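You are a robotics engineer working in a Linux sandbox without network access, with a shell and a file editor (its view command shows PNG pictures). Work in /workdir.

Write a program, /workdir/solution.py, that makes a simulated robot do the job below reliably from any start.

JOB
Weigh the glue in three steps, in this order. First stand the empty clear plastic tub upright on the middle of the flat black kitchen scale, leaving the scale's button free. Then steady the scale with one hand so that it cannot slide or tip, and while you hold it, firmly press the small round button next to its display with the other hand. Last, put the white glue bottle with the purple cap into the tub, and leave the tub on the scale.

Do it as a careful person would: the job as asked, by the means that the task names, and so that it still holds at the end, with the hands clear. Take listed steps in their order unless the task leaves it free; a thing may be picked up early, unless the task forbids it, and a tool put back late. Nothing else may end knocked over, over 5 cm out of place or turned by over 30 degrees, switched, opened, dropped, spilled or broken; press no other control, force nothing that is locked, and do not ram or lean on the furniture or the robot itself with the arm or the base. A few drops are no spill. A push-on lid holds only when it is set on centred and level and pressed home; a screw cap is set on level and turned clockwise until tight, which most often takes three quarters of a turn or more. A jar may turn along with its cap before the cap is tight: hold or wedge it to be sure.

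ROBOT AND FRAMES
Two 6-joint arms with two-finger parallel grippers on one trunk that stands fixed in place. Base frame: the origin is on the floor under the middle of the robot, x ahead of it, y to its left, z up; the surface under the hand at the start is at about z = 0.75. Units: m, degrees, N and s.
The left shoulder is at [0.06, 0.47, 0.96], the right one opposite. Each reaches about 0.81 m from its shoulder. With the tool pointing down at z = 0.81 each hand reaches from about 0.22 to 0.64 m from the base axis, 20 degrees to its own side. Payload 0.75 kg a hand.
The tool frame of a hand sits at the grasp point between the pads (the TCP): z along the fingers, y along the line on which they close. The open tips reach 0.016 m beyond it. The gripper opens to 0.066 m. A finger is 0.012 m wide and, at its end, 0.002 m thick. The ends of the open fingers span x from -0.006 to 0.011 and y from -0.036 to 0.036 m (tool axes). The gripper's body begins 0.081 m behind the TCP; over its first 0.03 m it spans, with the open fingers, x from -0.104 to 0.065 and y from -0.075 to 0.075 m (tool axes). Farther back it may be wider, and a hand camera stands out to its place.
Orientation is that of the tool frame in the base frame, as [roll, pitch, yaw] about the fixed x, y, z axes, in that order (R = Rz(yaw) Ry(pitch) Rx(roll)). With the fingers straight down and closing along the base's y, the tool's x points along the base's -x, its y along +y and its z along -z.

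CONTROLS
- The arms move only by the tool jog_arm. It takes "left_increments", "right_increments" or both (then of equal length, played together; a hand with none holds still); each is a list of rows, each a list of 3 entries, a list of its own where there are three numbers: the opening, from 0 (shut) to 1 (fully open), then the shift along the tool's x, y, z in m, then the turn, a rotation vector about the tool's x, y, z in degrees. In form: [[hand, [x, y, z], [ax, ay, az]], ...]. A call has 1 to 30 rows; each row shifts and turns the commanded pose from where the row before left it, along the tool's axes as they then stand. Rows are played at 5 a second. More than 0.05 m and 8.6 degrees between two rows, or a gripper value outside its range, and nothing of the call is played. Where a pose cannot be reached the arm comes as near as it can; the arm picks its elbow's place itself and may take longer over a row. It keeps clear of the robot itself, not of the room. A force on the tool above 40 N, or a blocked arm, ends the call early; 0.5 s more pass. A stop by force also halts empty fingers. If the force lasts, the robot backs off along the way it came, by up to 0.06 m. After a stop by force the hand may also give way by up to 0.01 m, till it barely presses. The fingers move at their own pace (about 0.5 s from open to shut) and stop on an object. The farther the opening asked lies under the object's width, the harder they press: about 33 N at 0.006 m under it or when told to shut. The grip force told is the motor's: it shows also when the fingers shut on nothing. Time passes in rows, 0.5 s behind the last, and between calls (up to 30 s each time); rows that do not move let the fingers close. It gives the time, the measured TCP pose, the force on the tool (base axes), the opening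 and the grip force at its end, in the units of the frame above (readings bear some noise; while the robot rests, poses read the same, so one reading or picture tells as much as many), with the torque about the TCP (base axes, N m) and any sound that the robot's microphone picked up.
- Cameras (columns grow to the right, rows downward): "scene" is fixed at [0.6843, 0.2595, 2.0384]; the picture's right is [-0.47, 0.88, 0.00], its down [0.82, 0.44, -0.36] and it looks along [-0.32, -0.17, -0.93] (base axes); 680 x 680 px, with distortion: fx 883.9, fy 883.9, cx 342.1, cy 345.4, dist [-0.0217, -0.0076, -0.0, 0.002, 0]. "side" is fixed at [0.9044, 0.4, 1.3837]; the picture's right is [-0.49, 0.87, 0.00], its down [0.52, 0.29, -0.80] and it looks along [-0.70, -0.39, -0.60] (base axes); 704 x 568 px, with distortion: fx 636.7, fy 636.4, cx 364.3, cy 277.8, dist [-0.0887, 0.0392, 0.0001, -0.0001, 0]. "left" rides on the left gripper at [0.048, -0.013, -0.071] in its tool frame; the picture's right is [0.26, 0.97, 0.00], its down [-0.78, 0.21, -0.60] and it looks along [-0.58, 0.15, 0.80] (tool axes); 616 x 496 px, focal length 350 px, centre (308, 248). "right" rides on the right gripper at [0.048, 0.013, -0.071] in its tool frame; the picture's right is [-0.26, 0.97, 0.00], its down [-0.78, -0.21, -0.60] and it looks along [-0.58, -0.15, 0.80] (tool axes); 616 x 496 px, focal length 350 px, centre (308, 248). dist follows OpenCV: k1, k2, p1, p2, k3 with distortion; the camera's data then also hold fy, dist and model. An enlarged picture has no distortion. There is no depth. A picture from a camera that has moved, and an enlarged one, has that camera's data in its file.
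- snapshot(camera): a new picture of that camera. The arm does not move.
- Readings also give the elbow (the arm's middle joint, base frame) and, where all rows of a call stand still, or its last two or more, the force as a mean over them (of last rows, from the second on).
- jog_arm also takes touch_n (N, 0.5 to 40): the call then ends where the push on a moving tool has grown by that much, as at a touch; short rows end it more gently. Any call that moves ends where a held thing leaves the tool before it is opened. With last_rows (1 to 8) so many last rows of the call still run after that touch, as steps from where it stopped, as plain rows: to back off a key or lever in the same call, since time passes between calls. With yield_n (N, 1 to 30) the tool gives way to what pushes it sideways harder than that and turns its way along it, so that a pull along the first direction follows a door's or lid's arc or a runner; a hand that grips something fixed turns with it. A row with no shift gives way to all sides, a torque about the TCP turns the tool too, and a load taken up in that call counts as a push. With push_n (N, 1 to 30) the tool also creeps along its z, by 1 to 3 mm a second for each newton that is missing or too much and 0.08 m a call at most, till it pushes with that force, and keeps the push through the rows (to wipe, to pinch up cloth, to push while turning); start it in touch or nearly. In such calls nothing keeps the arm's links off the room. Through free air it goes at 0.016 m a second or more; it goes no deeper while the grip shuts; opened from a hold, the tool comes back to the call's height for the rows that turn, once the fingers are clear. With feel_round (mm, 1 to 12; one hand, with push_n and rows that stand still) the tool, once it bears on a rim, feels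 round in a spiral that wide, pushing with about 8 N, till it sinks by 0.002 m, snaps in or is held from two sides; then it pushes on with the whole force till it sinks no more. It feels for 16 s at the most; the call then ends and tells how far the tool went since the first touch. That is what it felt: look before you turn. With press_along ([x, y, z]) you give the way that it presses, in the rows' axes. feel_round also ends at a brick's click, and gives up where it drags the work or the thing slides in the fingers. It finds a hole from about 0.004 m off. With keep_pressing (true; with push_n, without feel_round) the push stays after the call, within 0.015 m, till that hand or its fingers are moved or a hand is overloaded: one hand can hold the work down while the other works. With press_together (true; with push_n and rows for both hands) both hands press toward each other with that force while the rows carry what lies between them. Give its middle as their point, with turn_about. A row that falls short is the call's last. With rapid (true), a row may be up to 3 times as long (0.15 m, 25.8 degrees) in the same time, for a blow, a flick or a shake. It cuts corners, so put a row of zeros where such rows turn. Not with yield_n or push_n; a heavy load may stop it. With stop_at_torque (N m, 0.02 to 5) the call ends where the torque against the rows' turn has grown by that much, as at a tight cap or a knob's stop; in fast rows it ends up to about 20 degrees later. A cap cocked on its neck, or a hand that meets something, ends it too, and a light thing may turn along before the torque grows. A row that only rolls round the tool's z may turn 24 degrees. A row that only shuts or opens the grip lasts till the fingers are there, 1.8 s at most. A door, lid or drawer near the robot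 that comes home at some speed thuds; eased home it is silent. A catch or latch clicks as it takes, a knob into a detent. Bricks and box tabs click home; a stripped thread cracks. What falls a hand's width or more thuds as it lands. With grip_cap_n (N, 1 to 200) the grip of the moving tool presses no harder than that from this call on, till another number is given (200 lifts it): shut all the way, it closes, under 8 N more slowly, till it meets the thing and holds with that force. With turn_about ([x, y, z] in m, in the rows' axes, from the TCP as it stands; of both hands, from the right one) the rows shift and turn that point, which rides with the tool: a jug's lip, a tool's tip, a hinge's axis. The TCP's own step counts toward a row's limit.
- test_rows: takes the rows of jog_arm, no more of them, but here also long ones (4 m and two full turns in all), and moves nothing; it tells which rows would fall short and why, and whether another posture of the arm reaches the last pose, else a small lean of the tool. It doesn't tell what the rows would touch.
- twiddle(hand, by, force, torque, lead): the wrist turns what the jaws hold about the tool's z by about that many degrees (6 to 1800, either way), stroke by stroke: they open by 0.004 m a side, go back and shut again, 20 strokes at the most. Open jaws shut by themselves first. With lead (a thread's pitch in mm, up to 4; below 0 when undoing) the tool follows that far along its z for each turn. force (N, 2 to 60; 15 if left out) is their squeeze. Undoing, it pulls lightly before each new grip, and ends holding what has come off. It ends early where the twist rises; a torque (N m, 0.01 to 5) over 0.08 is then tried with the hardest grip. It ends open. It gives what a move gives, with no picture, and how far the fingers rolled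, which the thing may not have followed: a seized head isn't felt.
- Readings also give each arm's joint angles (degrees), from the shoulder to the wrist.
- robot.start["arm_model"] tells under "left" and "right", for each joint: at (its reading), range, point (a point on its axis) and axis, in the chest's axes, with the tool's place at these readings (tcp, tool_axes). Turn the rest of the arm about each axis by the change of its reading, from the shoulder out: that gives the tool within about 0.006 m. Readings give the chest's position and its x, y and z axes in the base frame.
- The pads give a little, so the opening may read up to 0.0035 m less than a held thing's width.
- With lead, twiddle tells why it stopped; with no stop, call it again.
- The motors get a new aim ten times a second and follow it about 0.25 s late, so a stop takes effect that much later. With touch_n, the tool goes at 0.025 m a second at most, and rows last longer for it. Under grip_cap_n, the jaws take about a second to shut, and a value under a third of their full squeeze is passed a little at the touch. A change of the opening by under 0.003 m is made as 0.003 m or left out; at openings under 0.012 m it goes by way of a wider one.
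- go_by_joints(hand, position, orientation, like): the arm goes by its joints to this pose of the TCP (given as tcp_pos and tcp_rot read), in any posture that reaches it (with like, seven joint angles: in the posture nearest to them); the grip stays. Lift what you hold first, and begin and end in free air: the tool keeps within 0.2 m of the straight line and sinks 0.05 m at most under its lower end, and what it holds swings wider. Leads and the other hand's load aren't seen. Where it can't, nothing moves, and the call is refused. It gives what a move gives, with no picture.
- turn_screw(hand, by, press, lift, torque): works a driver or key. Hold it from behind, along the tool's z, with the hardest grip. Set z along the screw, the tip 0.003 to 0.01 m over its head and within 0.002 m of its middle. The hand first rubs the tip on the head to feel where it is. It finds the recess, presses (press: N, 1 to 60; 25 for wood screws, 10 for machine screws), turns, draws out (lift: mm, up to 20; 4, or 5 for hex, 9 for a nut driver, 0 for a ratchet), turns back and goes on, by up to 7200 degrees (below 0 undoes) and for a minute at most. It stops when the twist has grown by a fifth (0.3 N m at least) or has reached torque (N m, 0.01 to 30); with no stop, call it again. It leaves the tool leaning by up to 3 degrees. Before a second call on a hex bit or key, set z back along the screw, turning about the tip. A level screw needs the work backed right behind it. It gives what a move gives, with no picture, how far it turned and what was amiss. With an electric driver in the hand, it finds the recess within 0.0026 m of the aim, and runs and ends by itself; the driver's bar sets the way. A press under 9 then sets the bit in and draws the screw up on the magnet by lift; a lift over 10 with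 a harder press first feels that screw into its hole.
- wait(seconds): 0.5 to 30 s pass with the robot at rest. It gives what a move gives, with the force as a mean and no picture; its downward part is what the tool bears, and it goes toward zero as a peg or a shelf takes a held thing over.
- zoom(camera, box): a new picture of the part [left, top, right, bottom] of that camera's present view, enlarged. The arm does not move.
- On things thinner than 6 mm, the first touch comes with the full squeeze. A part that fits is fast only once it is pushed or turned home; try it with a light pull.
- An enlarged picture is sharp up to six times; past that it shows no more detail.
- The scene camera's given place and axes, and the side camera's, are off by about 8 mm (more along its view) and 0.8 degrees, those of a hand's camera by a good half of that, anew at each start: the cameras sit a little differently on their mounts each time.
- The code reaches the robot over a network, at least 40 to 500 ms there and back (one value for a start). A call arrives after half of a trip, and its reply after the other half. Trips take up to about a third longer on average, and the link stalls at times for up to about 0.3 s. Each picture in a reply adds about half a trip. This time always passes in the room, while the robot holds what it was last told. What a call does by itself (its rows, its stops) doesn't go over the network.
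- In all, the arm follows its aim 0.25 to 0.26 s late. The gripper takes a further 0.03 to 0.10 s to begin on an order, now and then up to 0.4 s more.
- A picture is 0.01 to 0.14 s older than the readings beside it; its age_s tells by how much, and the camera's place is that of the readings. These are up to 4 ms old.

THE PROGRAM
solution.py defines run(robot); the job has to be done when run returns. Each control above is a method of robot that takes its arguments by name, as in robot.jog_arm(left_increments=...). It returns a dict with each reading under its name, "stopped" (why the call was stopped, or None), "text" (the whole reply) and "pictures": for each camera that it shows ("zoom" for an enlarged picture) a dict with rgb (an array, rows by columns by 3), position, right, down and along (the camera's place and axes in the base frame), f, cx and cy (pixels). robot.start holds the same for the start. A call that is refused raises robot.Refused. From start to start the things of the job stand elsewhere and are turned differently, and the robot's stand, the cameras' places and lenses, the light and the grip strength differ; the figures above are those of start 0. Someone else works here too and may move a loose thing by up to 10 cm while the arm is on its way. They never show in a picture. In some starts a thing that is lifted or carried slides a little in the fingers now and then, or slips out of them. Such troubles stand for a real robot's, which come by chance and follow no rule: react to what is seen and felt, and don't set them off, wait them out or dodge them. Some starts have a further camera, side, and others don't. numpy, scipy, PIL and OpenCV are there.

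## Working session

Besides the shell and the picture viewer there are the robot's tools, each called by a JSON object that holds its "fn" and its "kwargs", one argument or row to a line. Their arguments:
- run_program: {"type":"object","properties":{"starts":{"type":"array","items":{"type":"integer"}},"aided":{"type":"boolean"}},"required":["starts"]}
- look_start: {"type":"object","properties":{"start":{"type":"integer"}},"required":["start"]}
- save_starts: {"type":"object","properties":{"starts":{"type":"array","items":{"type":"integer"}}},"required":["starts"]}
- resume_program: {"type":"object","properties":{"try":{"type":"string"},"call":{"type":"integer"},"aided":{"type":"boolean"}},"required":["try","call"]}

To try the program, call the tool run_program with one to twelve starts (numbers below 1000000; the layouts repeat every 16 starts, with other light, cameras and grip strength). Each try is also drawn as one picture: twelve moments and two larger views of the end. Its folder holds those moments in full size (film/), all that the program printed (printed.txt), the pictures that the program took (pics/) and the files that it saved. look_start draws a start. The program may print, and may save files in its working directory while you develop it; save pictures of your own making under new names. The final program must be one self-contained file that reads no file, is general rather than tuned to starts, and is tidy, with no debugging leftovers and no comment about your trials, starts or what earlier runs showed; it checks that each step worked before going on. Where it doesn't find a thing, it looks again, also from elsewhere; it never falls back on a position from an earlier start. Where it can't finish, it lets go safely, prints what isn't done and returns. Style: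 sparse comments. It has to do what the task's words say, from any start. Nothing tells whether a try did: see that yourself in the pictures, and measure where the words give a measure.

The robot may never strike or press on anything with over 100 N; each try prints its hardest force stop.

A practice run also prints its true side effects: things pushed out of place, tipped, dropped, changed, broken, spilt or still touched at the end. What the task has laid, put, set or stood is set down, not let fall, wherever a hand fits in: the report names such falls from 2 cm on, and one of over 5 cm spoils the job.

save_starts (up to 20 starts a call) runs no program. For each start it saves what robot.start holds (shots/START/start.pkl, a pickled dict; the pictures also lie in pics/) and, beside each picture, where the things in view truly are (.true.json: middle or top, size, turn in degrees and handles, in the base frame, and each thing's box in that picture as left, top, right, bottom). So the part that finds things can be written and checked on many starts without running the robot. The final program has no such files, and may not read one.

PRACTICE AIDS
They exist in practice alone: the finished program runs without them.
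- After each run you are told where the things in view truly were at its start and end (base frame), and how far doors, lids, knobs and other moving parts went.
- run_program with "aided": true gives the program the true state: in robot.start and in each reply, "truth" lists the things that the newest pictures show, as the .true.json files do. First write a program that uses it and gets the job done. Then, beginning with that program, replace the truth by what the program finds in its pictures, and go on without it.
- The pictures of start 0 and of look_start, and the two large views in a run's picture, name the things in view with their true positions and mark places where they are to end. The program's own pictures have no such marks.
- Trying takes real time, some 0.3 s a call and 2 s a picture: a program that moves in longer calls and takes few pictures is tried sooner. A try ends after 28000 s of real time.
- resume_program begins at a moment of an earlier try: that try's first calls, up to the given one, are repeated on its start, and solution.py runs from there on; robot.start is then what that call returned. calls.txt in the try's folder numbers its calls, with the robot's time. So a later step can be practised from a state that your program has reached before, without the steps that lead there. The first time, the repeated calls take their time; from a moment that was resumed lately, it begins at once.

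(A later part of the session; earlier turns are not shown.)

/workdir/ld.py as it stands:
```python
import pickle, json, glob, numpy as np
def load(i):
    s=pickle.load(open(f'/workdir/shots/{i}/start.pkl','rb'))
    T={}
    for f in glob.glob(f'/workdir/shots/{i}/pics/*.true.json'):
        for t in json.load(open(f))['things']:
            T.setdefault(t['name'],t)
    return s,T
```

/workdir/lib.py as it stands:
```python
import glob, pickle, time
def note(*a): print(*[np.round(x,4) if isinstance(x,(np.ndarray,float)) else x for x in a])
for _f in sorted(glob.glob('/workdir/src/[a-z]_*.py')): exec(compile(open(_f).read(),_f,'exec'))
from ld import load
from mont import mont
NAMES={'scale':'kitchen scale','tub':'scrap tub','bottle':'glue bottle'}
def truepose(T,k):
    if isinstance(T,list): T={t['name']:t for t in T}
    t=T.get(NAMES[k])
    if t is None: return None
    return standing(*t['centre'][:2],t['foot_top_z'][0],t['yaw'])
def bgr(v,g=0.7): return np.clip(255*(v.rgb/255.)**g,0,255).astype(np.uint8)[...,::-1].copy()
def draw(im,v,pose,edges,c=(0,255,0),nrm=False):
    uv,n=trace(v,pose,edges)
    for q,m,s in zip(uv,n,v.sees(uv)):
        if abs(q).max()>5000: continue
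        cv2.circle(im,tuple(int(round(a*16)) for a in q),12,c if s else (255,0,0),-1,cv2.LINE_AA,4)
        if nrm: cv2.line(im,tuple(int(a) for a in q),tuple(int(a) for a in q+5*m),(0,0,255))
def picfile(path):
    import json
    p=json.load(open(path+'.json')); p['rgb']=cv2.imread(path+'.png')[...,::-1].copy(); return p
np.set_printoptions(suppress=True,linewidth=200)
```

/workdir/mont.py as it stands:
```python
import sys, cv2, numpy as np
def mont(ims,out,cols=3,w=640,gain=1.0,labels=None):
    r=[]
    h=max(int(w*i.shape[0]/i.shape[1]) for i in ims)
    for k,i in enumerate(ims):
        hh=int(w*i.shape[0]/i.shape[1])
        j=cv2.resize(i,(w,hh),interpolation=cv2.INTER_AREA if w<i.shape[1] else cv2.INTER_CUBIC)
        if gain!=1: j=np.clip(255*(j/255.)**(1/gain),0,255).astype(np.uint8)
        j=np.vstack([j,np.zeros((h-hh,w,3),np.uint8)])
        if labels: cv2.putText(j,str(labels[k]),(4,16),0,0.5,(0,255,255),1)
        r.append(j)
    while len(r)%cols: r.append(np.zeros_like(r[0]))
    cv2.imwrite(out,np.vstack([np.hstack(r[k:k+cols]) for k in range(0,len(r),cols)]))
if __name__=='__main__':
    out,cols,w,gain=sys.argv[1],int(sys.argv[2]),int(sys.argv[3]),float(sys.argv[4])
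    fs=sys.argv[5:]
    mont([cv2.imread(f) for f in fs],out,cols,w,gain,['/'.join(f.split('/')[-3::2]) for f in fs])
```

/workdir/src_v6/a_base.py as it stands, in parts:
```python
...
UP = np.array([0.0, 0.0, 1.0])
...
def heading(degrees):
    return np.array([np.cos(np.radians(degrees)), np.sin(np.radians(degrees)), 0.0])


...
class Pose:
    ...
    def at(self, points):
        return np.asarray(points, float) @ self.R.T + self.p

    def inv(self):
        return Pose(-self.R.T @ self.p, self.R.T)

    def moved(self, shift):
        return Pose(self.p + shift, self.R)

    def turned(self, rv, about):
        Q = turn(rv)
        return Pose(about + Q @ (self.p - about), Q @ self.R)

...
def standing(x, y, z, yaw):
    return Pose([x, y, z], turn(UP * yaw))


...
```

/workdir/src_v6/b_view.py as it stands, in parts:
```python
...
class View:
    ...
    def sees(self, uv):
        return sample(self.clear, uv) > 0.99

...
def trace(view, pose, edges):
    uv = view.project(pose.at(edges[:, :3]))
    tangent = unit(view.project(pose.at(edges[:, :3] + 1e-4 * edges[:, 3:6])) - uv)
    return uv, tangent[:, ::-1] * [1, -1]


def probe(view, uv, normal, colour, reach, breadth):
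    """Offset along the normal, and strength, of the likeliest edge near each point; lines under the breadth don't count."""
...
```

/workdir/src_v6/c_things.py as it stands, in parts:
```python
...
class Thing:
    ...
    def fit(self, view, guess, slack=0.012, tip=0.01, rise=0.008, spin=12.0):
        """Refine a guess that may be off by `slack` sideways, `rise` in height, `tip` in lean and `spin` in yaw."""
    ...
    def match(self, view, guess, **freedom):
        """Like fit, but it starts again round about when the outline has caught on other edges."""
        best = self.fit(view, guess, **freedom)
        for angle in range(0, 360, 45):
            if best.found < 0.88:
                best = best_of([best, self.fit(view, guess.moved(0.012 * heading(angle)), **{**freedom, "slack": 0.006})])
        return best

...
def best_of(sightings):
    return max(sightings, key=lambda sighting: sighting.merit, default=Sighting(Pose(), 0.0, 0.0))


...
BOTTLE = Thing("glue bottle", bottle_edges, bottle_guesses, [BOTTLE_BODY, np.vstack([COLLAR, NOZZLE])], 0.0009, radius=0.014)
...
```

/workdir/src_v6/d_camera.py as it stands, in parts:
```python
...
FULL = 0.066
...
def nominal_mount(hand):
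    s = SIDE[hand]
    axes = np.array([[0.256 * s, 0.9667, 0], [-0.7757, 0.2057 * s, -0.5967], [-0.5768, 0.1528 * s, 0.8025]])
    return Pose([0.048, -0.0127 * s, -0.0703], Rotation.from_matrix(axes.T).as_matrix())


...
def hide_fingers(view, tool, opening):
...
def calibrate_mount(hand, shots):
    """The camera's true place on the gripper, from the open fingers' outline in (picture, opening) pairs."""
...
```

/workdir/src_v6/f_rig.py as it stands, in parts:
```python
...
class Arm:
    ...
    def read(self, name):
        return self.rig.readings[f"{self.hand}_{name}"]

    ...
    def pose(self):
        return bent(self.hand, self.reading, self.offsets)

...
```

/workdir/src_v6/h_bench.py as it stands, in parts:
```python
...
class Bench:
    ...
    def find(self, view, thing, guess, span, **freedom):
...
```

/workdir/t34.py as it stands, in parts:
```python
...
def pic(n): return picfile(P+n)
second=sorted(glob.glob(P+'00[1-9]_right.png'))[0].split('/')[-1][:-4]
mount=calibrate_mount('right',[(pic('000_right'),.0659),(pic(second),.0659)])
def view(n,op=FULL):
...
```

{"fn": "run_program", "kwargs": {
  "starts": [124,125,126,127,128,129,130,131,132,135,136,137],
  "aided": false
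}}

```text
start 124: the program ran to its end; ended at 226 s after 138 calls; force stops 0; side effects: none; picture: runs/030_start124/film.png
truly, at the start (base frame, m): scrap tub middle [0.376, 0.281, 0.785], turned -79.0 degrees; kitchen scale pan top [0.358, 0.013, 0.768], turned -113.0 degrees; kitchen scale middle [0.341, 0.02, 0.759], turned -113.0 degrees; kitchen scale tare button middle [0.24, 0.003, 0.769], slid to -0.0 (shut 0.0, open 0.002); glue bottle middle [0.467, -0.214, 0.837], turned -143.0 degrees; foam flower middle [0.759, -0.145, 0.791], turned 90.0 degrees; foam flower middle [0.756, -0.067, 0.791], turned 90.0 degrees; foam tulip middle [0.771, -0.095, 0.807], turned 90.0 degrees; foam offcut middle [0.628, 0.133, 0.789], turned 3.0 degrees; foam flower middle [0.761, -0.223, 0.791], turned 90.0 degrees; foam offcut middle [0.672, 0.129, 0.823], turned 94.0 degrees; foam offcut middle [0.681, 0.122, 0.806], turned 67.0 degrees
truly, at the end (base frame, m): scrap tub middle [0.358, 0.012, 0.803], turned -114.0 degrees; kitchen scale pan top [0.358, 0.013, 0.768], turned -113.0 degrees; kitchen scale middle [0.341, 0.02, 0.759], turned -113.0 degrees; kitchen scale tare button middle [0.24, 0.003, 0.769], slid to -0.0 (shut 0.0, open 0.002); glue bottle middle [0.358, 0.015, 0.859], turned 160.0 degrees; pencil middle [0.45, -0.84, 0.754], turned 96.0 degrees; wooden box lid middle [0.65, -0.526, 0.819], turned to -0.0 degrees (shut 0.0, open 100.0)
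truly, parts that move: kitchen scale tare button slides from 0 (shut) to 2 (open) mm: -0 at the start, -0 to 2 on the way, -0 at the end; wooden box lid turns from 0 (shut) to 100 (open) degrees: -0 at the start, -0 to -0 on the way, -0 at the end
Looking again, as the right arm was stopped in row 5 (right hand): the held thing left the tool; the commanded pose is now the measured one.
Done.

start 125: the program ran to its end; ended at 180 s after 121 calls; force stops 0; side effects: none; picture: runs/030_start125/film.png
truly, at the start (base frame, m): scrap tub middle [0.35, 0.314, 0.785], turned -64.0 degrees; kitchen scale pan top [0.342, 0.036, 0.768], turned -97.0 degrees; kitchen scale middle [0.324, 0.038, 0.759], turned -97.0 degrees; kitchen scale tare button middle [0.232, -0.007, 0.769], slid to -0.0 (shut 0.0, open 0.002); glue bottle middle [0.407, -0.141, 0.837], turned -157.0 degrees; foam offcut middle [0.629, 0.301, 0.819], turned 96.0 degrees; foam offcut middle [0.628, 0.183, 0.789], turned 3.0 degrees; foam offcut middle [0.654, 0.279, 0.81], turned 144.0 degrees; foam offcut middle [0.672, 0.179, 0.823], turned 94.0 degrees; foam offcut middle [0.681, 0.172, 0.806], turned 67.0 degrees; foam offcut middle [0.642, 0.367, 0.786], turned 65.0 degrees; foam bar middle [0.681, 0.378, 0.795], turned 29.0 degrees; foam offcut middle [0.728, 0.307, 0.828], turned 121.0 degrees; foam scrap middle [0.689, 0.357, 0.793], turned 102.0 degrees
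truly, at the end (base frame, m): scrap tub middle [0.346, 0.033, 0.803], turned -96.0 degrees; kitchen scale pan top [0.342, 0.036, 0.768], turned -97.0 degrees; kitchen scale middle [0.324, 0.038, 0.759], turned -97.0 degrees; kitchen scale tare button middle [0.233, -0.007, 0.769], slid to -0.0 (shut 0.0, open 0.002); glue bottle middle [0.346, 0.038, 0.859], turned -172.0 degrees; pencil middle [0.45, -0.79, 0.754], turned 96.0 degrees; pen pot middle [0.32, -0.91, 0.799], turned 90.0 degrees; wooden box lid middle [0.65, -0.476, 0.819], turned to -0.0 degrees (shut 0.0, open 100.0)
truly, parts that move: kitchen scale tare button slides from 0 (shut) to 2 (open) mm: -0 at the start, -0 to 2 on the way, -0 at the end; wooden box lid turns from 0 (shut) to 100 (open) degrees: -0 at the start, -0 to -0 on the way, -0 at the end
Done.

start 126: the program ran to its end; ended at 221 s after 136 calls; force stops 0; side effects: none; picture: runs/030_start126/film.png
truly, at the start (base frame, m): scrap tub middle [0.374, 0.397, 0.785], turned 100.0 degrees; kitchen scale pan top [0.379, 0.064, 0.768], turned -96.0 degrees; kitchen scale middle [0.361, 0.066, 0.759], turned -96.0 degrees; kitchen scale tare button middle [0.27, 0.021, 0.769], slid to -0.0 (shut 0.0, open 0.002); glue bottle middle [0.404, -0.09, 0.837], turned 19.0 degrees; foam offcut middle [0.629, 0.301, 0.819], turned 96.0 degrees; foam offcut middle [0.642, 0.367, 0.786], turned 65.0 degrees; foam offcut middle [0.654, 0.278, 0.81], turned 144.0 degrees; foam bar middle [0.681, 0.378, 0.795], turned 29.0 degrees; foam scrap middle [0.69, 0.357, 0.793], turned 102.0 degrees; foam offcut middle [0.728, 0.307, 0.828], turned 121.0 degrees; foam offcut middle [0.628, 0.183, 0.789], turned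 2.0 degrees; foam offcut middle [0.672, 0.178, 0.823], turned 94.0 degrees; foam sheet offcut middle [0.624, 0.531, 0.766], turned 102.0 degrees; foam offcut middle [0.73, 0.288, 0.806], turned 101.0 degrees; foam offcut middle [0.681, 0.172, 0.806], turned 67.0 degrees
truly, at the end (base frame, m): scrap tub middle [0.381, 0.06, 0.803], turned -97.0 degrees; kitchen scale pan top [0.379, 0.064, 0.768], turned -96.0 degrees; kitchen scale middle [0.361, 0.066, 0.759], turned -96.0 degrees; kitchen scale tare button middle [0.27, 0.021, 0.769], slid to -0.0 (shut 0.0, open 0.002); glue bottle middle [0.382, 0.063, 0.859], turned 40.0 degrees; pencil middle [0.45, -0.79, 0.754], turned 96.0 degrees; pen pot middle [0.32, -0.91, 0.799], turned 90.0 degrees
truly, parts that move: kitchen scale tare button slides from 0 (shut) to 2 (open) mm: -0 at the start, -0 to 2 on the way, -0 at the end; wooden box lid turns from 0 (shut) to 100 (open) degrees: -0 at the start, -0 to -0 on the way, -0 at the end
Done.

start 127: the program ran to its end; ended at 238 s after 146 calls; force stops 0; side effects: none; picture: runs/030_start127/film.png
truly, at the start (base frame, m): scrap tub middle [0.38, 0.292, 0.785], turned -176.0 degrees; kitchen scale pan top [0.449, 0.035, 0.77], turned -109.0 degrees; kitchen scale middle [0.432, 0.041, 0.761], turned -109.0 degrees; kitchen scale tare button middle [0.333, 0.017, 0.771], slid to -0.0 (shut 0.0, open 0.002); glue bottle middle [0.288, -0.348, 0.837], turned 41.0 degrees; foam offcut middle [0.629, 0.201, 0.819], turned 96.0 degrees; foam offcut middle [0.642, 0.267, 0.786], turned 65.0 degrees; foam offcut middle [0.654, 0.178, 0.81], turned 144.0 degrees; foam bar middle [0.681, 0.278, 0.795], turned 29.0 degrees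; foam scrap middle [0.69, 0.257, 0.793], turned 102.0 degrees; foam sheet offcut middle [0.624, 0.431, 0.766], turned 102.0 degrees; foam offcut middle [0.628, 0.083, 0.789], turned 2.0 degrees; foam offcut middle [0.728, 0.207, 0.828], turned 121.0 degrees; foam offcut middle [0.672, 0.078, 0.823], turned 94.0 degrees; foam flower middle [0.756, -0.117, 0.791], turned 90.0 degrees; foam flower middle [0.759, -0.196, 0.791], turned 90.0 degrees
truly, at the end (base frame, m): scrap tub middle [0.452, 0.033, 0.805], turned 71.0 degrees; kitchen scale pan top [0.449, 0.035, 0.77], turned -109.0 degrees; kitchen scale middle [0.432, 0.04, 0.761], turned -109.0 degrees; kitchen scale tare button middle [0.333, 0.017, 0.771], slid to -0.0 (shut 0.0, open 0.002); glue bottle middle [0.441, 0.04, 0.861], turned 37.0 degrees; pot of red poster paint middle [0.3, 0.66, 0.771], turned 90.0 degrees; pot of green poster paint middle [0.3, 0.75, 0.771], turned 90.0 degrees; flat paint brush middle [0.375, 0.74, 0.755], turned 92.0 degrees; wooden box lid middle [0.65, -0.576, 0.819], turned to -0.0 degrees (shut 0.0, open 100.0)
truly, parts that move: kitchen scale tare button slides from 0 (shut) to 2 (open) mm: -0 at the start, -0 to 2 on the way, -0 at the end; wooden box lid turns from 0 (shut) to 100 (open) degrees: -0 at the start, -0 to -0 on the way, -0 at the end
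Done.

start 128: the program ran to its end; ended at 175 s after 111 calls; force stops 0; side effects: none; picture: runs/030_start128/film.png
truly, at the start (base frame, m): scrap tub middle [0.39, 0.328, 0.785], turned -180.0 degrees; kitchen scale pan top [0.389, -0.01, 0.768], turned -46.0 degrees; kitchen scale middle [0.376, -0.022, 0.759], turned -46.0 degrees; kitchen scale tare button middle [0.352, -0.121, 0.769], slid to -0.0 (shut 0.0, open 0.002); glue bottle middle [0.367, -0.275, 0.837], turned 103.0 degrees; foam offcut middle [0.629, 0.251, 0.819], turned 96.0 degrees; foam offcut middle [0.628, 0.133, 0.789], turned 2.0 degrees; foam offcut middle [0.654, 0.228, 0.81], turned 144.0 degrees; foam offcut middle [0.672, 0.128, 0.823], turned 94.0 degrees; foam offcut middle [0.681, 0.122, 0.806], turned 67.0 degrees; foam offcut middle [0.642, 0.317, 0.786], turned 65.0 degrees; foam bar middle [0.681, 0.328, 0.795], turned 29.0 degrees; foam offcut middle [0.728, 0.257, 0.828], turned 121.0 degrees; foam scrap middle [0.69, 0.307, 0.793], turned 102.0 degrees; foam offcut middle [0.73, 0.238, 0.806], turned 101.0 degrees; foam flower middle [0.759, -0.146, 0.791], turned 90.0 degrees
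truly, at the end (base frame, m): scrap tub middle [0.391, -0.012, 0.803], turned -47.0 degrees; kitchen scale pan top [0.389, -0.01, 0.768], turned -46.0 degrees; kitchen scale middle [0.376, -0.022, 0.759], turned -46.0 degrees; kitchen scale tare button middle [0.352, -0.121, 0.769], slid to -0.0 (shut 0.0, open 0.002); glue bottle middle [0.393, -0.01, 0.859], turned 27.0 degrees; unpainted foam flower head middle [0.47, 0.711, 0.759], turned 104.0 degrees; pencil middle [0.45, -0.84, 0.754], turned 96.0 degrees; wooden box lid middle [0.65, -0.526, 0.819], turned to -0.0 degrees (shut 0.0, open 100.0)
truly, parts that move: kitchen scale tare button slides from 0 (shut) to 2 (open) mm: -0 at the start, -0 to 2 on the way, -0 at the end; wooden box lid turns from 0 (shut) to 100 (open) degrees: -0 at the start, -0 to -0 on the way, -0 at the end
Done.

start 129: the program ran to its end; ended at 178 s after 123 calls; force stops 0; side effects: none; picture: runs/030_start129/film.png
truly, at the start (base frame, m): scrap tub middle [0.397, 0.257, 0.785], turned -43.0 degrees; kitchen scale pan top [0.45, -0.021, 0.768], turned -64.0 degrees; kitchen scale middle [0.434, -0.029, 0.759], turned -64.0 degrees; kitchen scale tare button middle [0.381, -0.116, 0.769], slid to -0.0 (shut 0.0, open 0.002); glue bottle middle [0.404, -0.382, 0.837], turned -91.0 degrees; foam offcut middle [0.679, 0.201, 0.819], turned 96.0 degrees; foam offcut middle [0.678, 0.083, 0.789], turned 2.0 degrees; foam offcut middle [0.704, 0.178, 0.81], turned 144.0 degrees; foam offcut middle [0.722, 0.078, 0.823], turned 94.0 degrees; foam offcut middle [0.731, 0.072, 0.806], turned 67.0 degrees; foam offcut middle [0.692, 0.267, 0.786], turned 65.0 degrees
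truly, at the end (base frame, m): scrap tub middle [0.455, -0.023, 0.803], turned -63.0 degrees; kitchen scale pan top [0.45, -0.021, 0.768], turned -63.0 degrees; kitchen scale middle [0.434, -0.029, 0.759], turned -63.0 degrees; kitchen scale tare button middle [0.382, -0.117, 0.769], slid to -0.0 (shut 0.0, open 0.002); glue bottle middle [0.456, -0.019, 0.859], turned -164.0 degrees
truly, parts that move: kitchen scale tare button slides from 0 (shut) to 2 (open) mm: -0 at the start, -0 to 2 on the way, -0 at the end; wooden box lid turns from 0 (shut) to 100 (open) degrees: -0 at the start, -0 to -0 on the way, -0 at the end
Done.

start 130: the program ran to its end; ended at 207 s after 116 calls; force stops 0; side effects: none; picture: runs/030_start130/film.png
truly, at the start (base frame, m): scrap tub middle [0.347, 0.333, 0.785], turned 33.0 degrees; kitchen scale pan top [0.371, 0.01, 0.768], turned -72.0 degrees; kitchen scale middle [0.354, 0.004, 0.759], turned -72.0 degrees; kitchen scale tare button middle [0.29, -0.075, 0.769], slid to -0.0 (shut 0.0, open 0.002); glue bottle middle [0.498, -0.24, 0.837], turned -115.0 degrees; foam offcut middle [0.629, 0.251, 0.819], turned 96.0 degrees; foam offcut middle [0.654, 0.228, 0.81], turned 144.0 degrees; foam offcut middle [0.628, 0.133, 0.789], turned 2.0 degrees; foam offcut middle [0.672, 0.128, 0.823], turned 94.0 degrees; foam offcut middle [0.642, 0.317, 0.786], turned 65.0 degrees; foam flower middle [0.759, -0.146, 0.791], turned 90.0 degrees; foam flower middle [0.756, -0.067, 0.791], turned 90.0 degrees; foam offcut middle [0.681, 0.122, 0.806], turned 67.0 degrees; foam bar middle [0.681, 0.328, 0.795], turned 29.0 degrees; foam tulip middle [0.771, -0.095, 0.807], turned 90.0 degrees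; foam scrap middle [0.69, 0.307, 0.793], turned 102.0 degrees
truly, at the end (base frame, m): scrap tub middle [0.373, 0.01, 0.803], turned -71.0 degrees; kitchen scale pan top [0.371, 0.01, 0.768], turned -72.0 degrees; kitchen scale middle [0.354, 0.004, 0.759], turned -72.0 degrees; kitchen scale tare button middle [0.29, -0.075, 0.769], slid to -0.0 (shut 0.0, open 0.002); glue bottle middle [0.373, 0.019, 0.859], turned -161.0 degrees; pot of red poster paint middle [0.3, 0.71, 0.771], turned 90.0 degrees; pot of green poster paint middle [0.3, 0.8, 0.771], turned 90.0 degrees; unpainted foam flower head middle [0.47, 0.711, 0.759], turned 104.0 degrees; flat paint brush middle [0.375, 0.79, 0.755], turned 92.0 degrees; unpainted foam flower head middle [0.469, 0.81, 0.759], turned 74.0 degrees; tumbler middle [0.31, 0.91, 0.796], turned 90.0 degrees; pencil middle [0.45, -0.84, 0.754], turned 96.0 degrees; foam stem middle [0.547, 0.79, 0.755], turned 90.0 degrees; wooden box lid middle [0.65, -0.526, 0.819], turned to -0.0 degrees (shut 0.0, open 100.0)
truly, parts that move: kitchen scale tare button slides from 0 (shut) to 2 (open) mm: -0 at the start, -0 to 2 on the way, -0 at the end; wooden box lid turns from 0 (shut) to 100 (open) degrees: -0 at the start, -0 to -0 on the way, -0 at the end
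Done.

start 131: the program ran to its end; ended at 225 s after 130 calls; force stops 0; side effects: none; picture: runs/030_start131/film.png
truly, at the start (base frame, m): scrap tub middle [0.432, 0.276, 0.785], turned 50.0 degrees; kitchen scale pan top [0.416, -0.01, 0.768], turned -114.0 degrees; kitchen scale middle [0.4, -0.003, 0.759], turned -114.0 degrees; kitchen scale tare button middle [0.299, -0.019, 0.769], slid to -0.0 (shut 0.0, open 0.002); glue bottle middle [0.443, -0.348, 0.837], turned -144.0 degrees
truly, at the end (base frame, m): scrap tub middle [0.421, -0.013, 0.803], turned 66.0 degrees; kitchen scale pan top [0.417, -0.01, 0.768], turned -114.0 degrees; kitchen scale middle [0.4, -0.003, 0.759], turned -114.0 degrees; kitchen scale tare button middle [0.299, -0.019, 0.769], slid to -0.0 (shut 0.0, open 0.002); glue bottle middle [0.421, -0.012, 0.859], turned 158.0 degrees; pot of red poster paint middle [0.35, 0.71, 0.771], turned 90.0 degrees; pot of green poster paint middle [0.35, 0.8, 0.771], turned 90.0 degrees; flat paint brush middle [0.425, 0.79, 0.755], turned 92.0 degrees; unpainted foam flower head middle [0.52, 0.711, 0.759], turned 104.0 degrees; tumbler middle [0.36, 0.91, 0.796], turned 90.0 degrees; unpainted foam flower head middle [0.519, 0.81, 0.759], turned 74.0 degrees
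truly, parts that move: kitchen scale tare button slides from 0 (shut) to 2 (open) mm: -0 at the start, -0 to 2 on the way, -0 at the end; wooden box lid turns from 0 (shut) to 100 (open) degrees: -0 at the start, -0 to -0 on the way, -0 at the end
Looking again, as the glue bottle is not where it was.
Done.

start 132: the program ran to its end; ended at 240 s after 119 calls; force stops 0; side effects: none; picture: runs/030_start132/film.png
truly, at the start (base frame, m): scrap tub middle [0.415, 0.27, 0.785], turned -68.0 degrees; kitchen scale pan top [0.495, 0.052, 0.768], turned -89.0 degrees; kitchen scale middle [0.477, 0.052, 0.759], turned -89.0 degrees; kitchen scale tare button middle [0.392, -0.004, 0.769], slid to -0.0 (shut 0.0, open 0.002); glue bottle middle [0.531, -0.203, 0.837], turned -136.0 degrees
truly, at the end (base frame, m): scrap tub middle [0.497, 0.048, 0.803], turned -89.0 degrees; kitchen scale pan top [0.496, 0.052, 0.768], turned -89.0 degrees; kitchen scale middle [0.478, 0.052, 0.759], turned -89.0 degrees; kitchen scale tare button middle [0.392, -0.004, 0.769], slid to -0.0 (shut 0.0, open 0.002); glue bottle middle [0.491, 0.045, 0.859], turned -163.0 degrees; pot of red poster paint middle [0.35, 0.66, 0.771], turned 90.0 degrees; pot of green poster paint middle [0.35, 0.75, 0.771], turned 90.0 degrees
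truly, parts that move: kitchen scale tare button slides from 0 (shut) to 2 (open) mm: -0 at the start, -0 to 2 on the way, -0 at the end; wooden box lid turns from 0 (shut) to 100 (open) degrees: -0 at the start, -0 to -0 on the way, -0 at the end
Done.

start 135: the program ran to its end; ended at 184 s after 124 calls; force stops 0; side effects: none; picture: runs/030_start135/film.png
truly, at the start (base frame, m): scrap tub middle [0.384, 0.287, 0.785], turned -2.0 degrees; kitchen scale pan top [0.408, 0.068, 0.768], turned -103.0 degrees; kitchen scale middle [0.39, 0.072, 0.759], turned -103.0 degrees; kitchen scale tare button middle [0.294, 0.038, 0.769], slid to -0.0 (shut 0.0, open 0.002); glue bottle middle [0.351, -0.273, 0.837], turned 123.0 degrees; foam offcut middle [0.679, 0.301, 0.819], turned 96.0 degrees; foam flower middle [0.809, -0.095, 0.791], turned 90.0 degrees; foam offcut middle [0.678, 0.183, 0.789], turned 3.0 degrees; foam flower middle [0.806, -0.017, 0.791], turned 90.0 degrees
truly, at the end (base frame, m): scrap tub middle [0.413, 0.065, 0.803], turned -103.0 degrees; kitchen scale pan top [0.408, 0.068, 0.768], turned -103.0 degrees; kitchen scale middle [0.39, 0.072, 0.759], turned -103.0 degrees; kitchen scale tare button middle [0.294, 0.037, 0.769], slid to -0.0 (shut 0.0, open 0.002); glue bottle middle [0.411, 0.065, 0.859], turned 29.0 degrees; pencil middle [0.5, -0.79, 0.754], turned 96.0 degrees; pen pot middle [0.37, -0.91, 0.799], turned 90.0 degrees
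truly, parts that move: kitchen scale tare button slides from 0 (shut) to 2 (open) mm: -0 at the start, -0 to 2 on the way, -0 at the end; wooden box lid turns from 0 (shut) to 100 (open) degrees: -0 at the start, -0 to -0 on the way, -0 at the end
Done.

start 136: the program ran to its end; ended at 208 s after 134 calls; force stops 0; side effects: none; picture: runs/030_start136/film.png
truly, at the start (base frame, m): scrap tub middle [0.418, 0.25, 0.785], turned -27.0 degrees; kitchen scale pan top [0.448, -0.06, 0.768], turned -112.0 degrees; kitchen scale middle [0.431, -0.053, 0.759], turned -112.0 degrees; kitchen scale tare button middle [0.331, -0.071, 0.769], slid to -0.0 (shut 0.0, open 0.002); glue bottle middle [0.42, -0.311, 0.837], turned 93.0 degrees
truly, at the end (base frame, m): scrap tub middle [0.451, -0.068, 0.803], turned 67.0 degrees; kitchen scale pan top [0.448, -0.06, 0.768], turned -112.0 degrees; kitchen scale middle [0.431, -0.053, 0.759], turned -112.0 degrees; kitchen scale tare button middle [0.331, -0.071, 0.769], slid to -0.0 (shut 0.0, open 0.002); glue bottle middle [0.449, -0.064, 0.859], turned -6.0 degrees; pot of red poster paint middle [0.35, 0.71, 0.771], turned 90.0 degrees; pencil middle [0.5, -0.84, 0.754], turned 96.0 degrees
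truly, parts that move: kitchen scale tare button slides from 0 (shut) to 2 (open) mm: -0 at the start, -0 to 2 on the way, -0 at the end; wooden box lid turns from 0 (shut) to 100 (open) degrees: -0 at the start, -0 to -0 on the way, -0 at the end
Looking again, as the tub is not where it was.
Done.

start 137: the program ran to its end; ended at 177 s after 118 calls; force stops 0; side effects: none; picture: runs/030_start137/film.png
truly, at the start (base frame, m): scrap tub middle [0.324, 0.277, 0.785], turned -3.0 degrees; kitchen scale pan top [0.363, -0.043, 0.768], turned -111.0 degrees; kitchen scale middle [0.346, -0.037, 0.759], turned -111.0 degrees; kitchen scale tare button middle [0.246, -0.058, 0.769], slid to -0.0 (shut 0.0, open 0.002); glue bottle middle [0.42, -0.223, 0.837], turned 169.0 degrees; foam offcut middle [0.629, 0.251, 0.819], turned 96.0 degrees; foam offcut middle [0.628, 0.133, 0.789], turned 3.0 degrees; foam offcut middle [0.654, 0.229, 0.81], turned 144.0 degrees; foam offcut middle [0.672, 0.129, 0.823], turned 94.0 degrees; foam offcut middle [0.642, 0.317, 0.786], turned 65.0 degrees; foam offcut middle [0.681, 0.122, 0.806], turned 67.0 degrees; foam flower middle [0.759, -0.145, 0.791], turned 90.0 degrees; foam flower middle [0.756, -0.067, 0.791], turned 90.0 degrees; foam bar middle [0.681, 0.328, 0.795], turned 29.0 degrees; foam scrap middle [0.689, 0.307, 0.793], turned 102.0 degrees; foam offcut middle [0.728, 0.257, 0.828], turned 121.0 degrees
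truly, at the end (base frame, m): scrap tub middle [0.365, -0.047, 0.803], turned -111.0 degrees; kitchen scale pan top [0.363, -0.043, 0.768], turned -111.0 degrees; kitchen scale middle [0.346, -0.037, 0.759], turned -111.0 degrees; kitchen scale tare button middle [0.246, -0.058, 0.769], slid to -0.0 (shut 0.0, open 0.002); glue bottle middle [0.369, -0.048, 0.859], turned 9.0 degrees; pencil middle [0.45, -0.84, 0.754], turned 96.0 degrees; wooden box lid middle [0.65, -0.526, 0.819], turned to -0.0 degrees (shut 0.0, open 100.0)
truly, parts that move: kitchen scale tare button slides from 0 (shut) to 2 (open) mm: -0 at the start, -0 to 2 on the way, -0 at the end; wooden box lid turns from 0 (shut) to 100 (open) degrees: -0 at the start, -0 to -0 on the way, -0 at the end
Done.
```

```bash
cd /workdir; python - <<'E'
import glob,cv2,numpy as np,json
from mont import mont
ims=[];lab=[]
for n in [124,125,126,127,128,129,130,131,132,135,136,137]:
    fs=sorted(glob.glob(f'/workdir/runs/030_start{n}/pics/*_zoom.png'))
    ims.append(cv2.imread(fs[-1])); lab.append(n)
mont(ims,'/workdir/m1.png',4,340,1.5,lab)
ims=[];lab=[]
for n in (124,131,136):
    fs=sorted(glob.glob(f'/workdir/runs/030_start{n}/pics/*_scene.png'))[2:]
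    print(n,[f.split('/')[-1] for f in fs])
    fs=(fs+[fs[-1]])[:5]
    ims+=[cv2.imread(f) for f in fs]; lab+=[f'{n} '+f.split('/')[-1] for f in fs]
mont(ims,'/workdir/m2.png',5,300,1.4,lab)
E
ls runs/030_start131/pics/*.png | xargs -n1 basename | tail -26 | tr '\n' ' '
```

```text
124 ['028_scene.png', '064_scene.png', '107_scene.png', '131_scene.png', '163_scene.png']
131 ['029_scene.png', '068_scene.png', '107_scene.png', '121_scene.png', '154_scene.png']
136 ['027_scene.png', '048_scene.png', '083_scene.png', '125_scene.png', '156_scene.png']
069_zoom.png 070_zoom.png 071_zoom.png 076_left.png 079_left.png 090_right.png 092_right.png 107_scene.png 108_zoom.png 109_zoom.png 110_zoom.png 114_right.png 116_right.png 121_scene.png 122_zoom.png 123_zoom.png 124_zoom.png 128_right.png 130_right.png 132_right.png 139_zoom.png 145_zoom.png 154_scene.png 155_zoom.png 156_zoom.png 157_zoom.png 
```

View /workdir/m1.png

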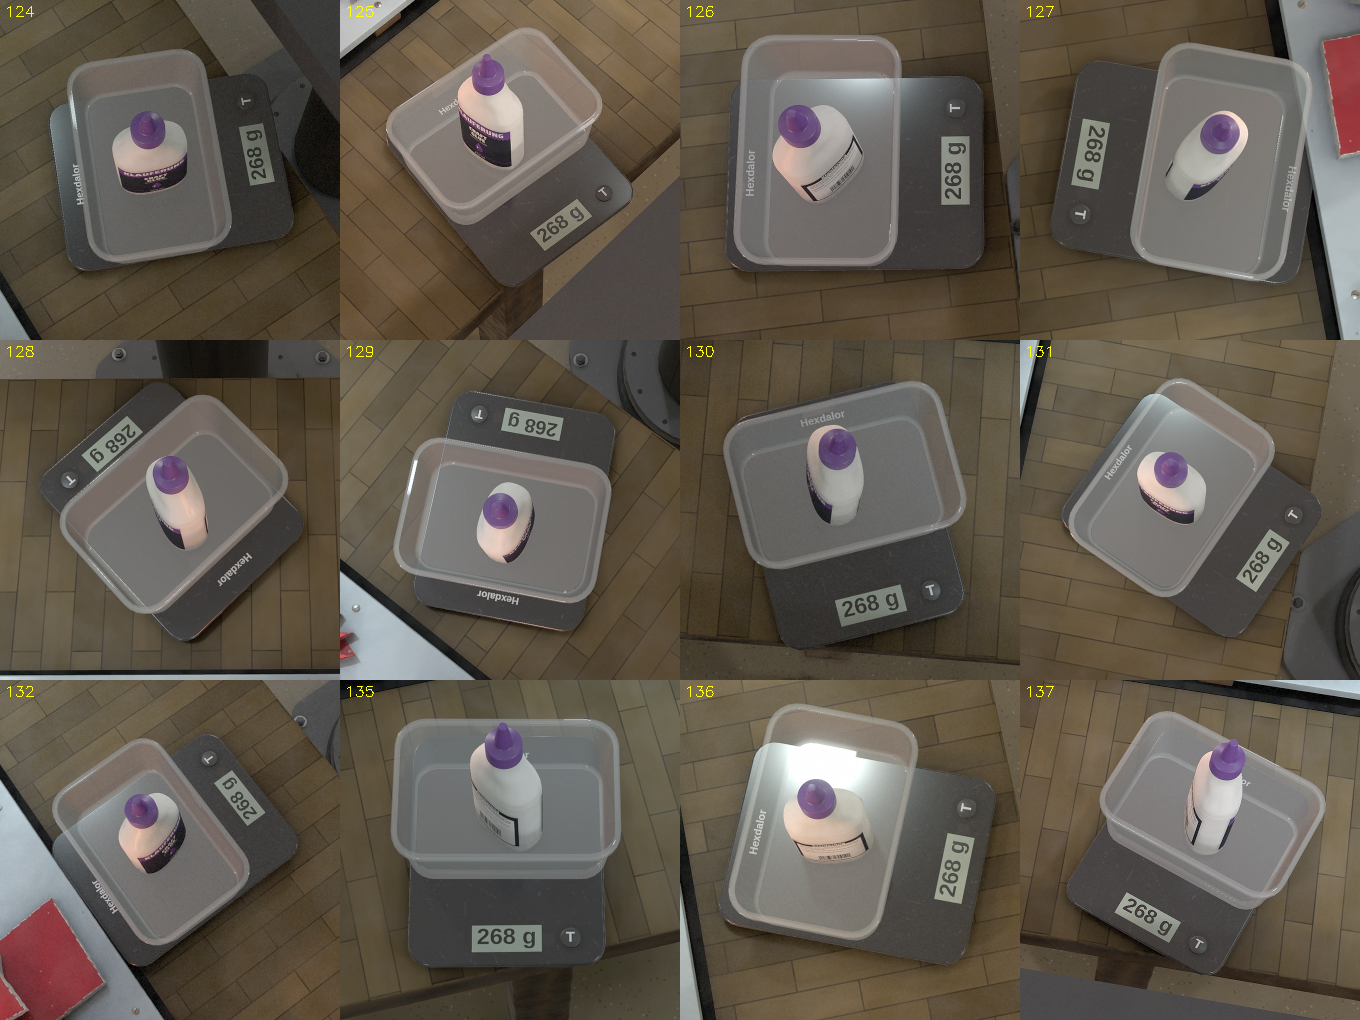

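View /workdir/m2.png

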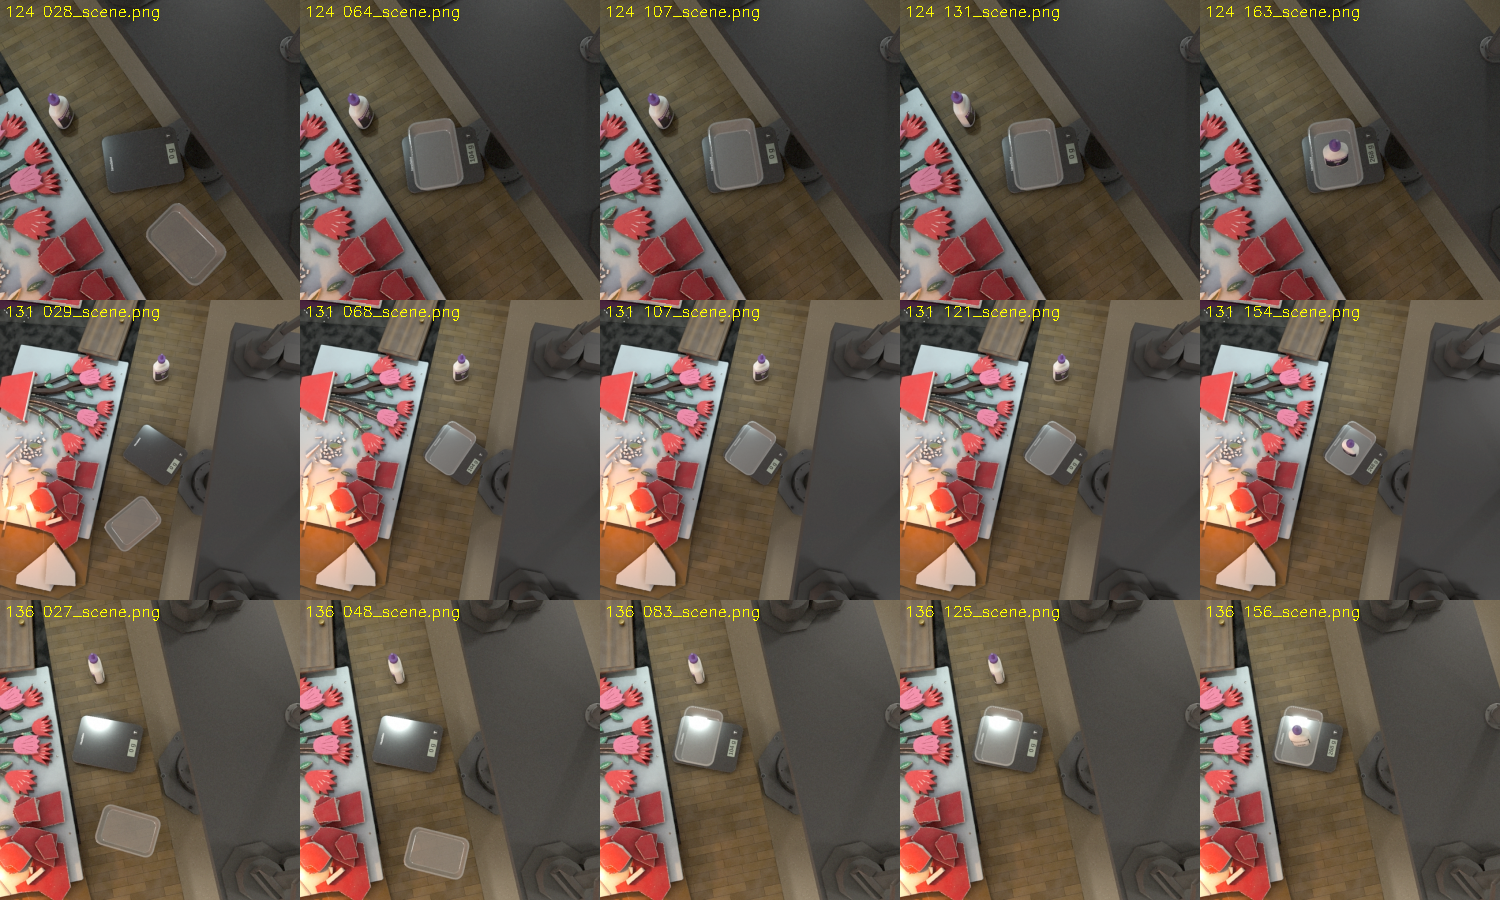

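```bash
cd /workdir && cat > t35.py <<'E'
import json, cv2, numpy as np, sys, glob
exec(open('lib.py').read())
def report(*a): pass
P='runs/030_start131/pics/'
def pic(n): return picfile(P+n)
second=sorted(glob.glob(P+'00[1-9]_right.png'))[0].split('/')[-1][:-4]
mount=calibrate_mount('right',[(pic('000_right'),.0659),(pic(second),.0659)])
def view(n,op=FULL):
    v=View(pic(n)); tool=v.pose@nominal_mount('right').inv()
    v.pose,v.pivot,v.play=tool@mount,tool.p,0.8
    hide_fingers(v,tool,op); return v,tool
ims=[]; B=Bench(None)
for seq in (('114_right','116_right'),('128_right','130_right','132_right')):
    g=standing(.443,-.348,.75,-144)
    for k,n in enumerate(seq):
        v,tool=view(n)
        if k==0: s=best_of(BOTTLE.match(v,g.turned(t,tool.p),tip=4) for t in [0*UP]+[4*heading(a) for a in range(0,360,60)]); w=s
        else: s=BOTTLE.fit(v,g,slack=.005); w=B.find(v,BOTTLE,g,.017)
        print(n,'fit',round(s.found,2),round(s.seen,2),(s.pose.p-g.p).round(4),round(s.pose.yaw),'find',round(w.found,2),round(w.seen,2),(w.pose.p-g.p).round(4),round(w.pose.yaw))
        g=s.pose
        e=BOTTLE.edges(v,g); uv,nm=trace(v,g,e); sn=v.sees(uv); off,st=probe(v,uv[sn],nm[sn],e[sn,6:],6,8)
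        im=bgr(v)
        for p,o,t in zip(uv[sn],off,st):
            ok=np.clip((t-.04)/.1,0,1)*np.exp(-(o/3)**2)
            cv2.circle(im,tuple(int(x) for x in p),2,(0,int(255*ok),int(255*(1-ok))),-1)
        ims.append(im)
mont(ims[:4],'m0.png',4,420)
rng=np.random.default_rng(1)
for i in range(16):
    g=standing(.443,-.348,.75,-144).turned(np.r_[0,0,rng.normal(0,6)],np.array([.443,-.348,.75])).moved(rng.normal(0,.005,3))
    v,tool=view('114_right'); s0=B.find(v,BOTTLE,g,.035,tip=2); g=s0.pose
    v,tool=view('116_right'); h=g.moved(rng.normal(0,.0015,3))
    out=[round(s0.found,2),round(g.yaw),round(g.lean)]
    for s in (BOTTLE.fit(v,h,slack=.005),BOTTLE.fit(v,h,slack=.008),BOTTLE.fit(v,h,slack=.012),B.find(v,BOTTLE,h,.017)):
        out+=['|',round(s.found,2),round(1000*np.linalg.norm(s.pose.at(.078*UP)-h.at(.078*UP)))]
    print(*out)
E
python t35.py | tail -n +2
```

```text
114_right fit 0.83 0.87 [0.0007 0.0132 0.0026] -147 find 0.83 0.87 [0.0007 0.0132 0.0026] -147
116_right fit 0.77 0.75 [-0.0008 -0.0029  0.0011] -147 find 0.8 0.76 [-0.0008 -0.003   0.001 ] -147
128_right fit 0.84 0.85 [-0.0005  0.0119  0.0027] -146 find 0.84 0.85 [-0.0005  0.0119  0.0027] -146
130_right fit 0.82 0.77 [ 0.0005 -0.0021  0.0009] -147 find 0.82 0.76 [ 0.0003 -0.0026  0.0008] -146
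132_right fit 0.79 0.41 [ 0.0034 -0.0005 -0.0025] -150 find 0.81 0.42 [ 0.0034 -0.0007 -0.0024] -150
0.72 -143 3 | 0.75 8 | 0.75 9 | 0.73 9 | 0.73 9
0.83 -147 4 | 0.78 2 | 0.78 2 | 0.78 2 | 0.8 3
0.73 -143 3 | 0.75 6 | 0.75 6 | 0.74 6 | 0.74 6
0.71 -143 3 | 0.75 6 | 0.76 6 | 0.75 6 | 0.75 6
0.72 -143 3 | 0.75 9 | 0.75 9 | 0.74 9 | 0.74 9
0.83 -147 4 | 0.78 2 | 0.78 2 | 0.78 2 | 0.8 2
0.84 -147 4 | 0.78 2 | 0.78 2 | 0.78 2 | 0.8 2
0.83 -147 4 | 0.78 5 | 0.77 5 | 0.77 5 | 0.8 5
0.72 -132 4 | 0.77 5 | 0.77 5 | 0.77 5 | 0.78 5
0.73 -143 3 | 0.76 6 | 0.75 6 | 0.75 6 | 0.75 6
0.83 -147 4 | 0.78 4 | 0.77 4 | 0.77 4 | 0.8 4
0.74 -143 3 | 0.76 6 | 0.75 6 | 0.75 6 | 0.75 6
0.72 -132 4 | 0.77 4 | 0.77 4 | 0.77 4 | 0.79 5
0.74 37 3 | 0.76 5 | 0.75 5 | 0.75 5 | 0.75 5
0.83 -147 4 | 0.77 4 | 0.77 4 | 0.77 4 | 0.8 4
0.75 47 3 | 0.78 2 | 0.78 2 | 0.78 2 | 0.79 3
```

View /workdir/m0.png

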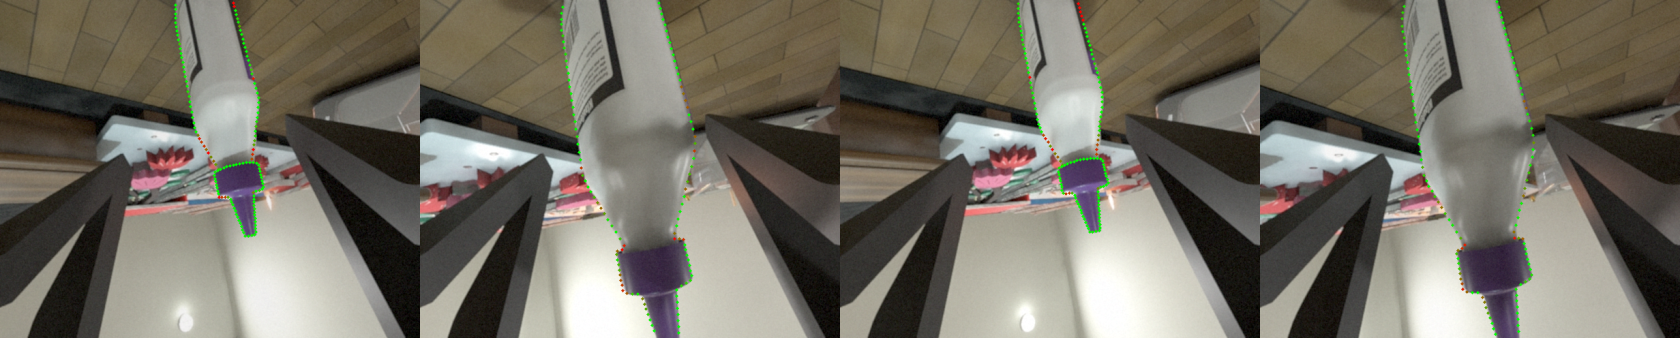

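```bash
cd /workdir; cmp solution.py final_v6.py
```

```text
(no output)
```

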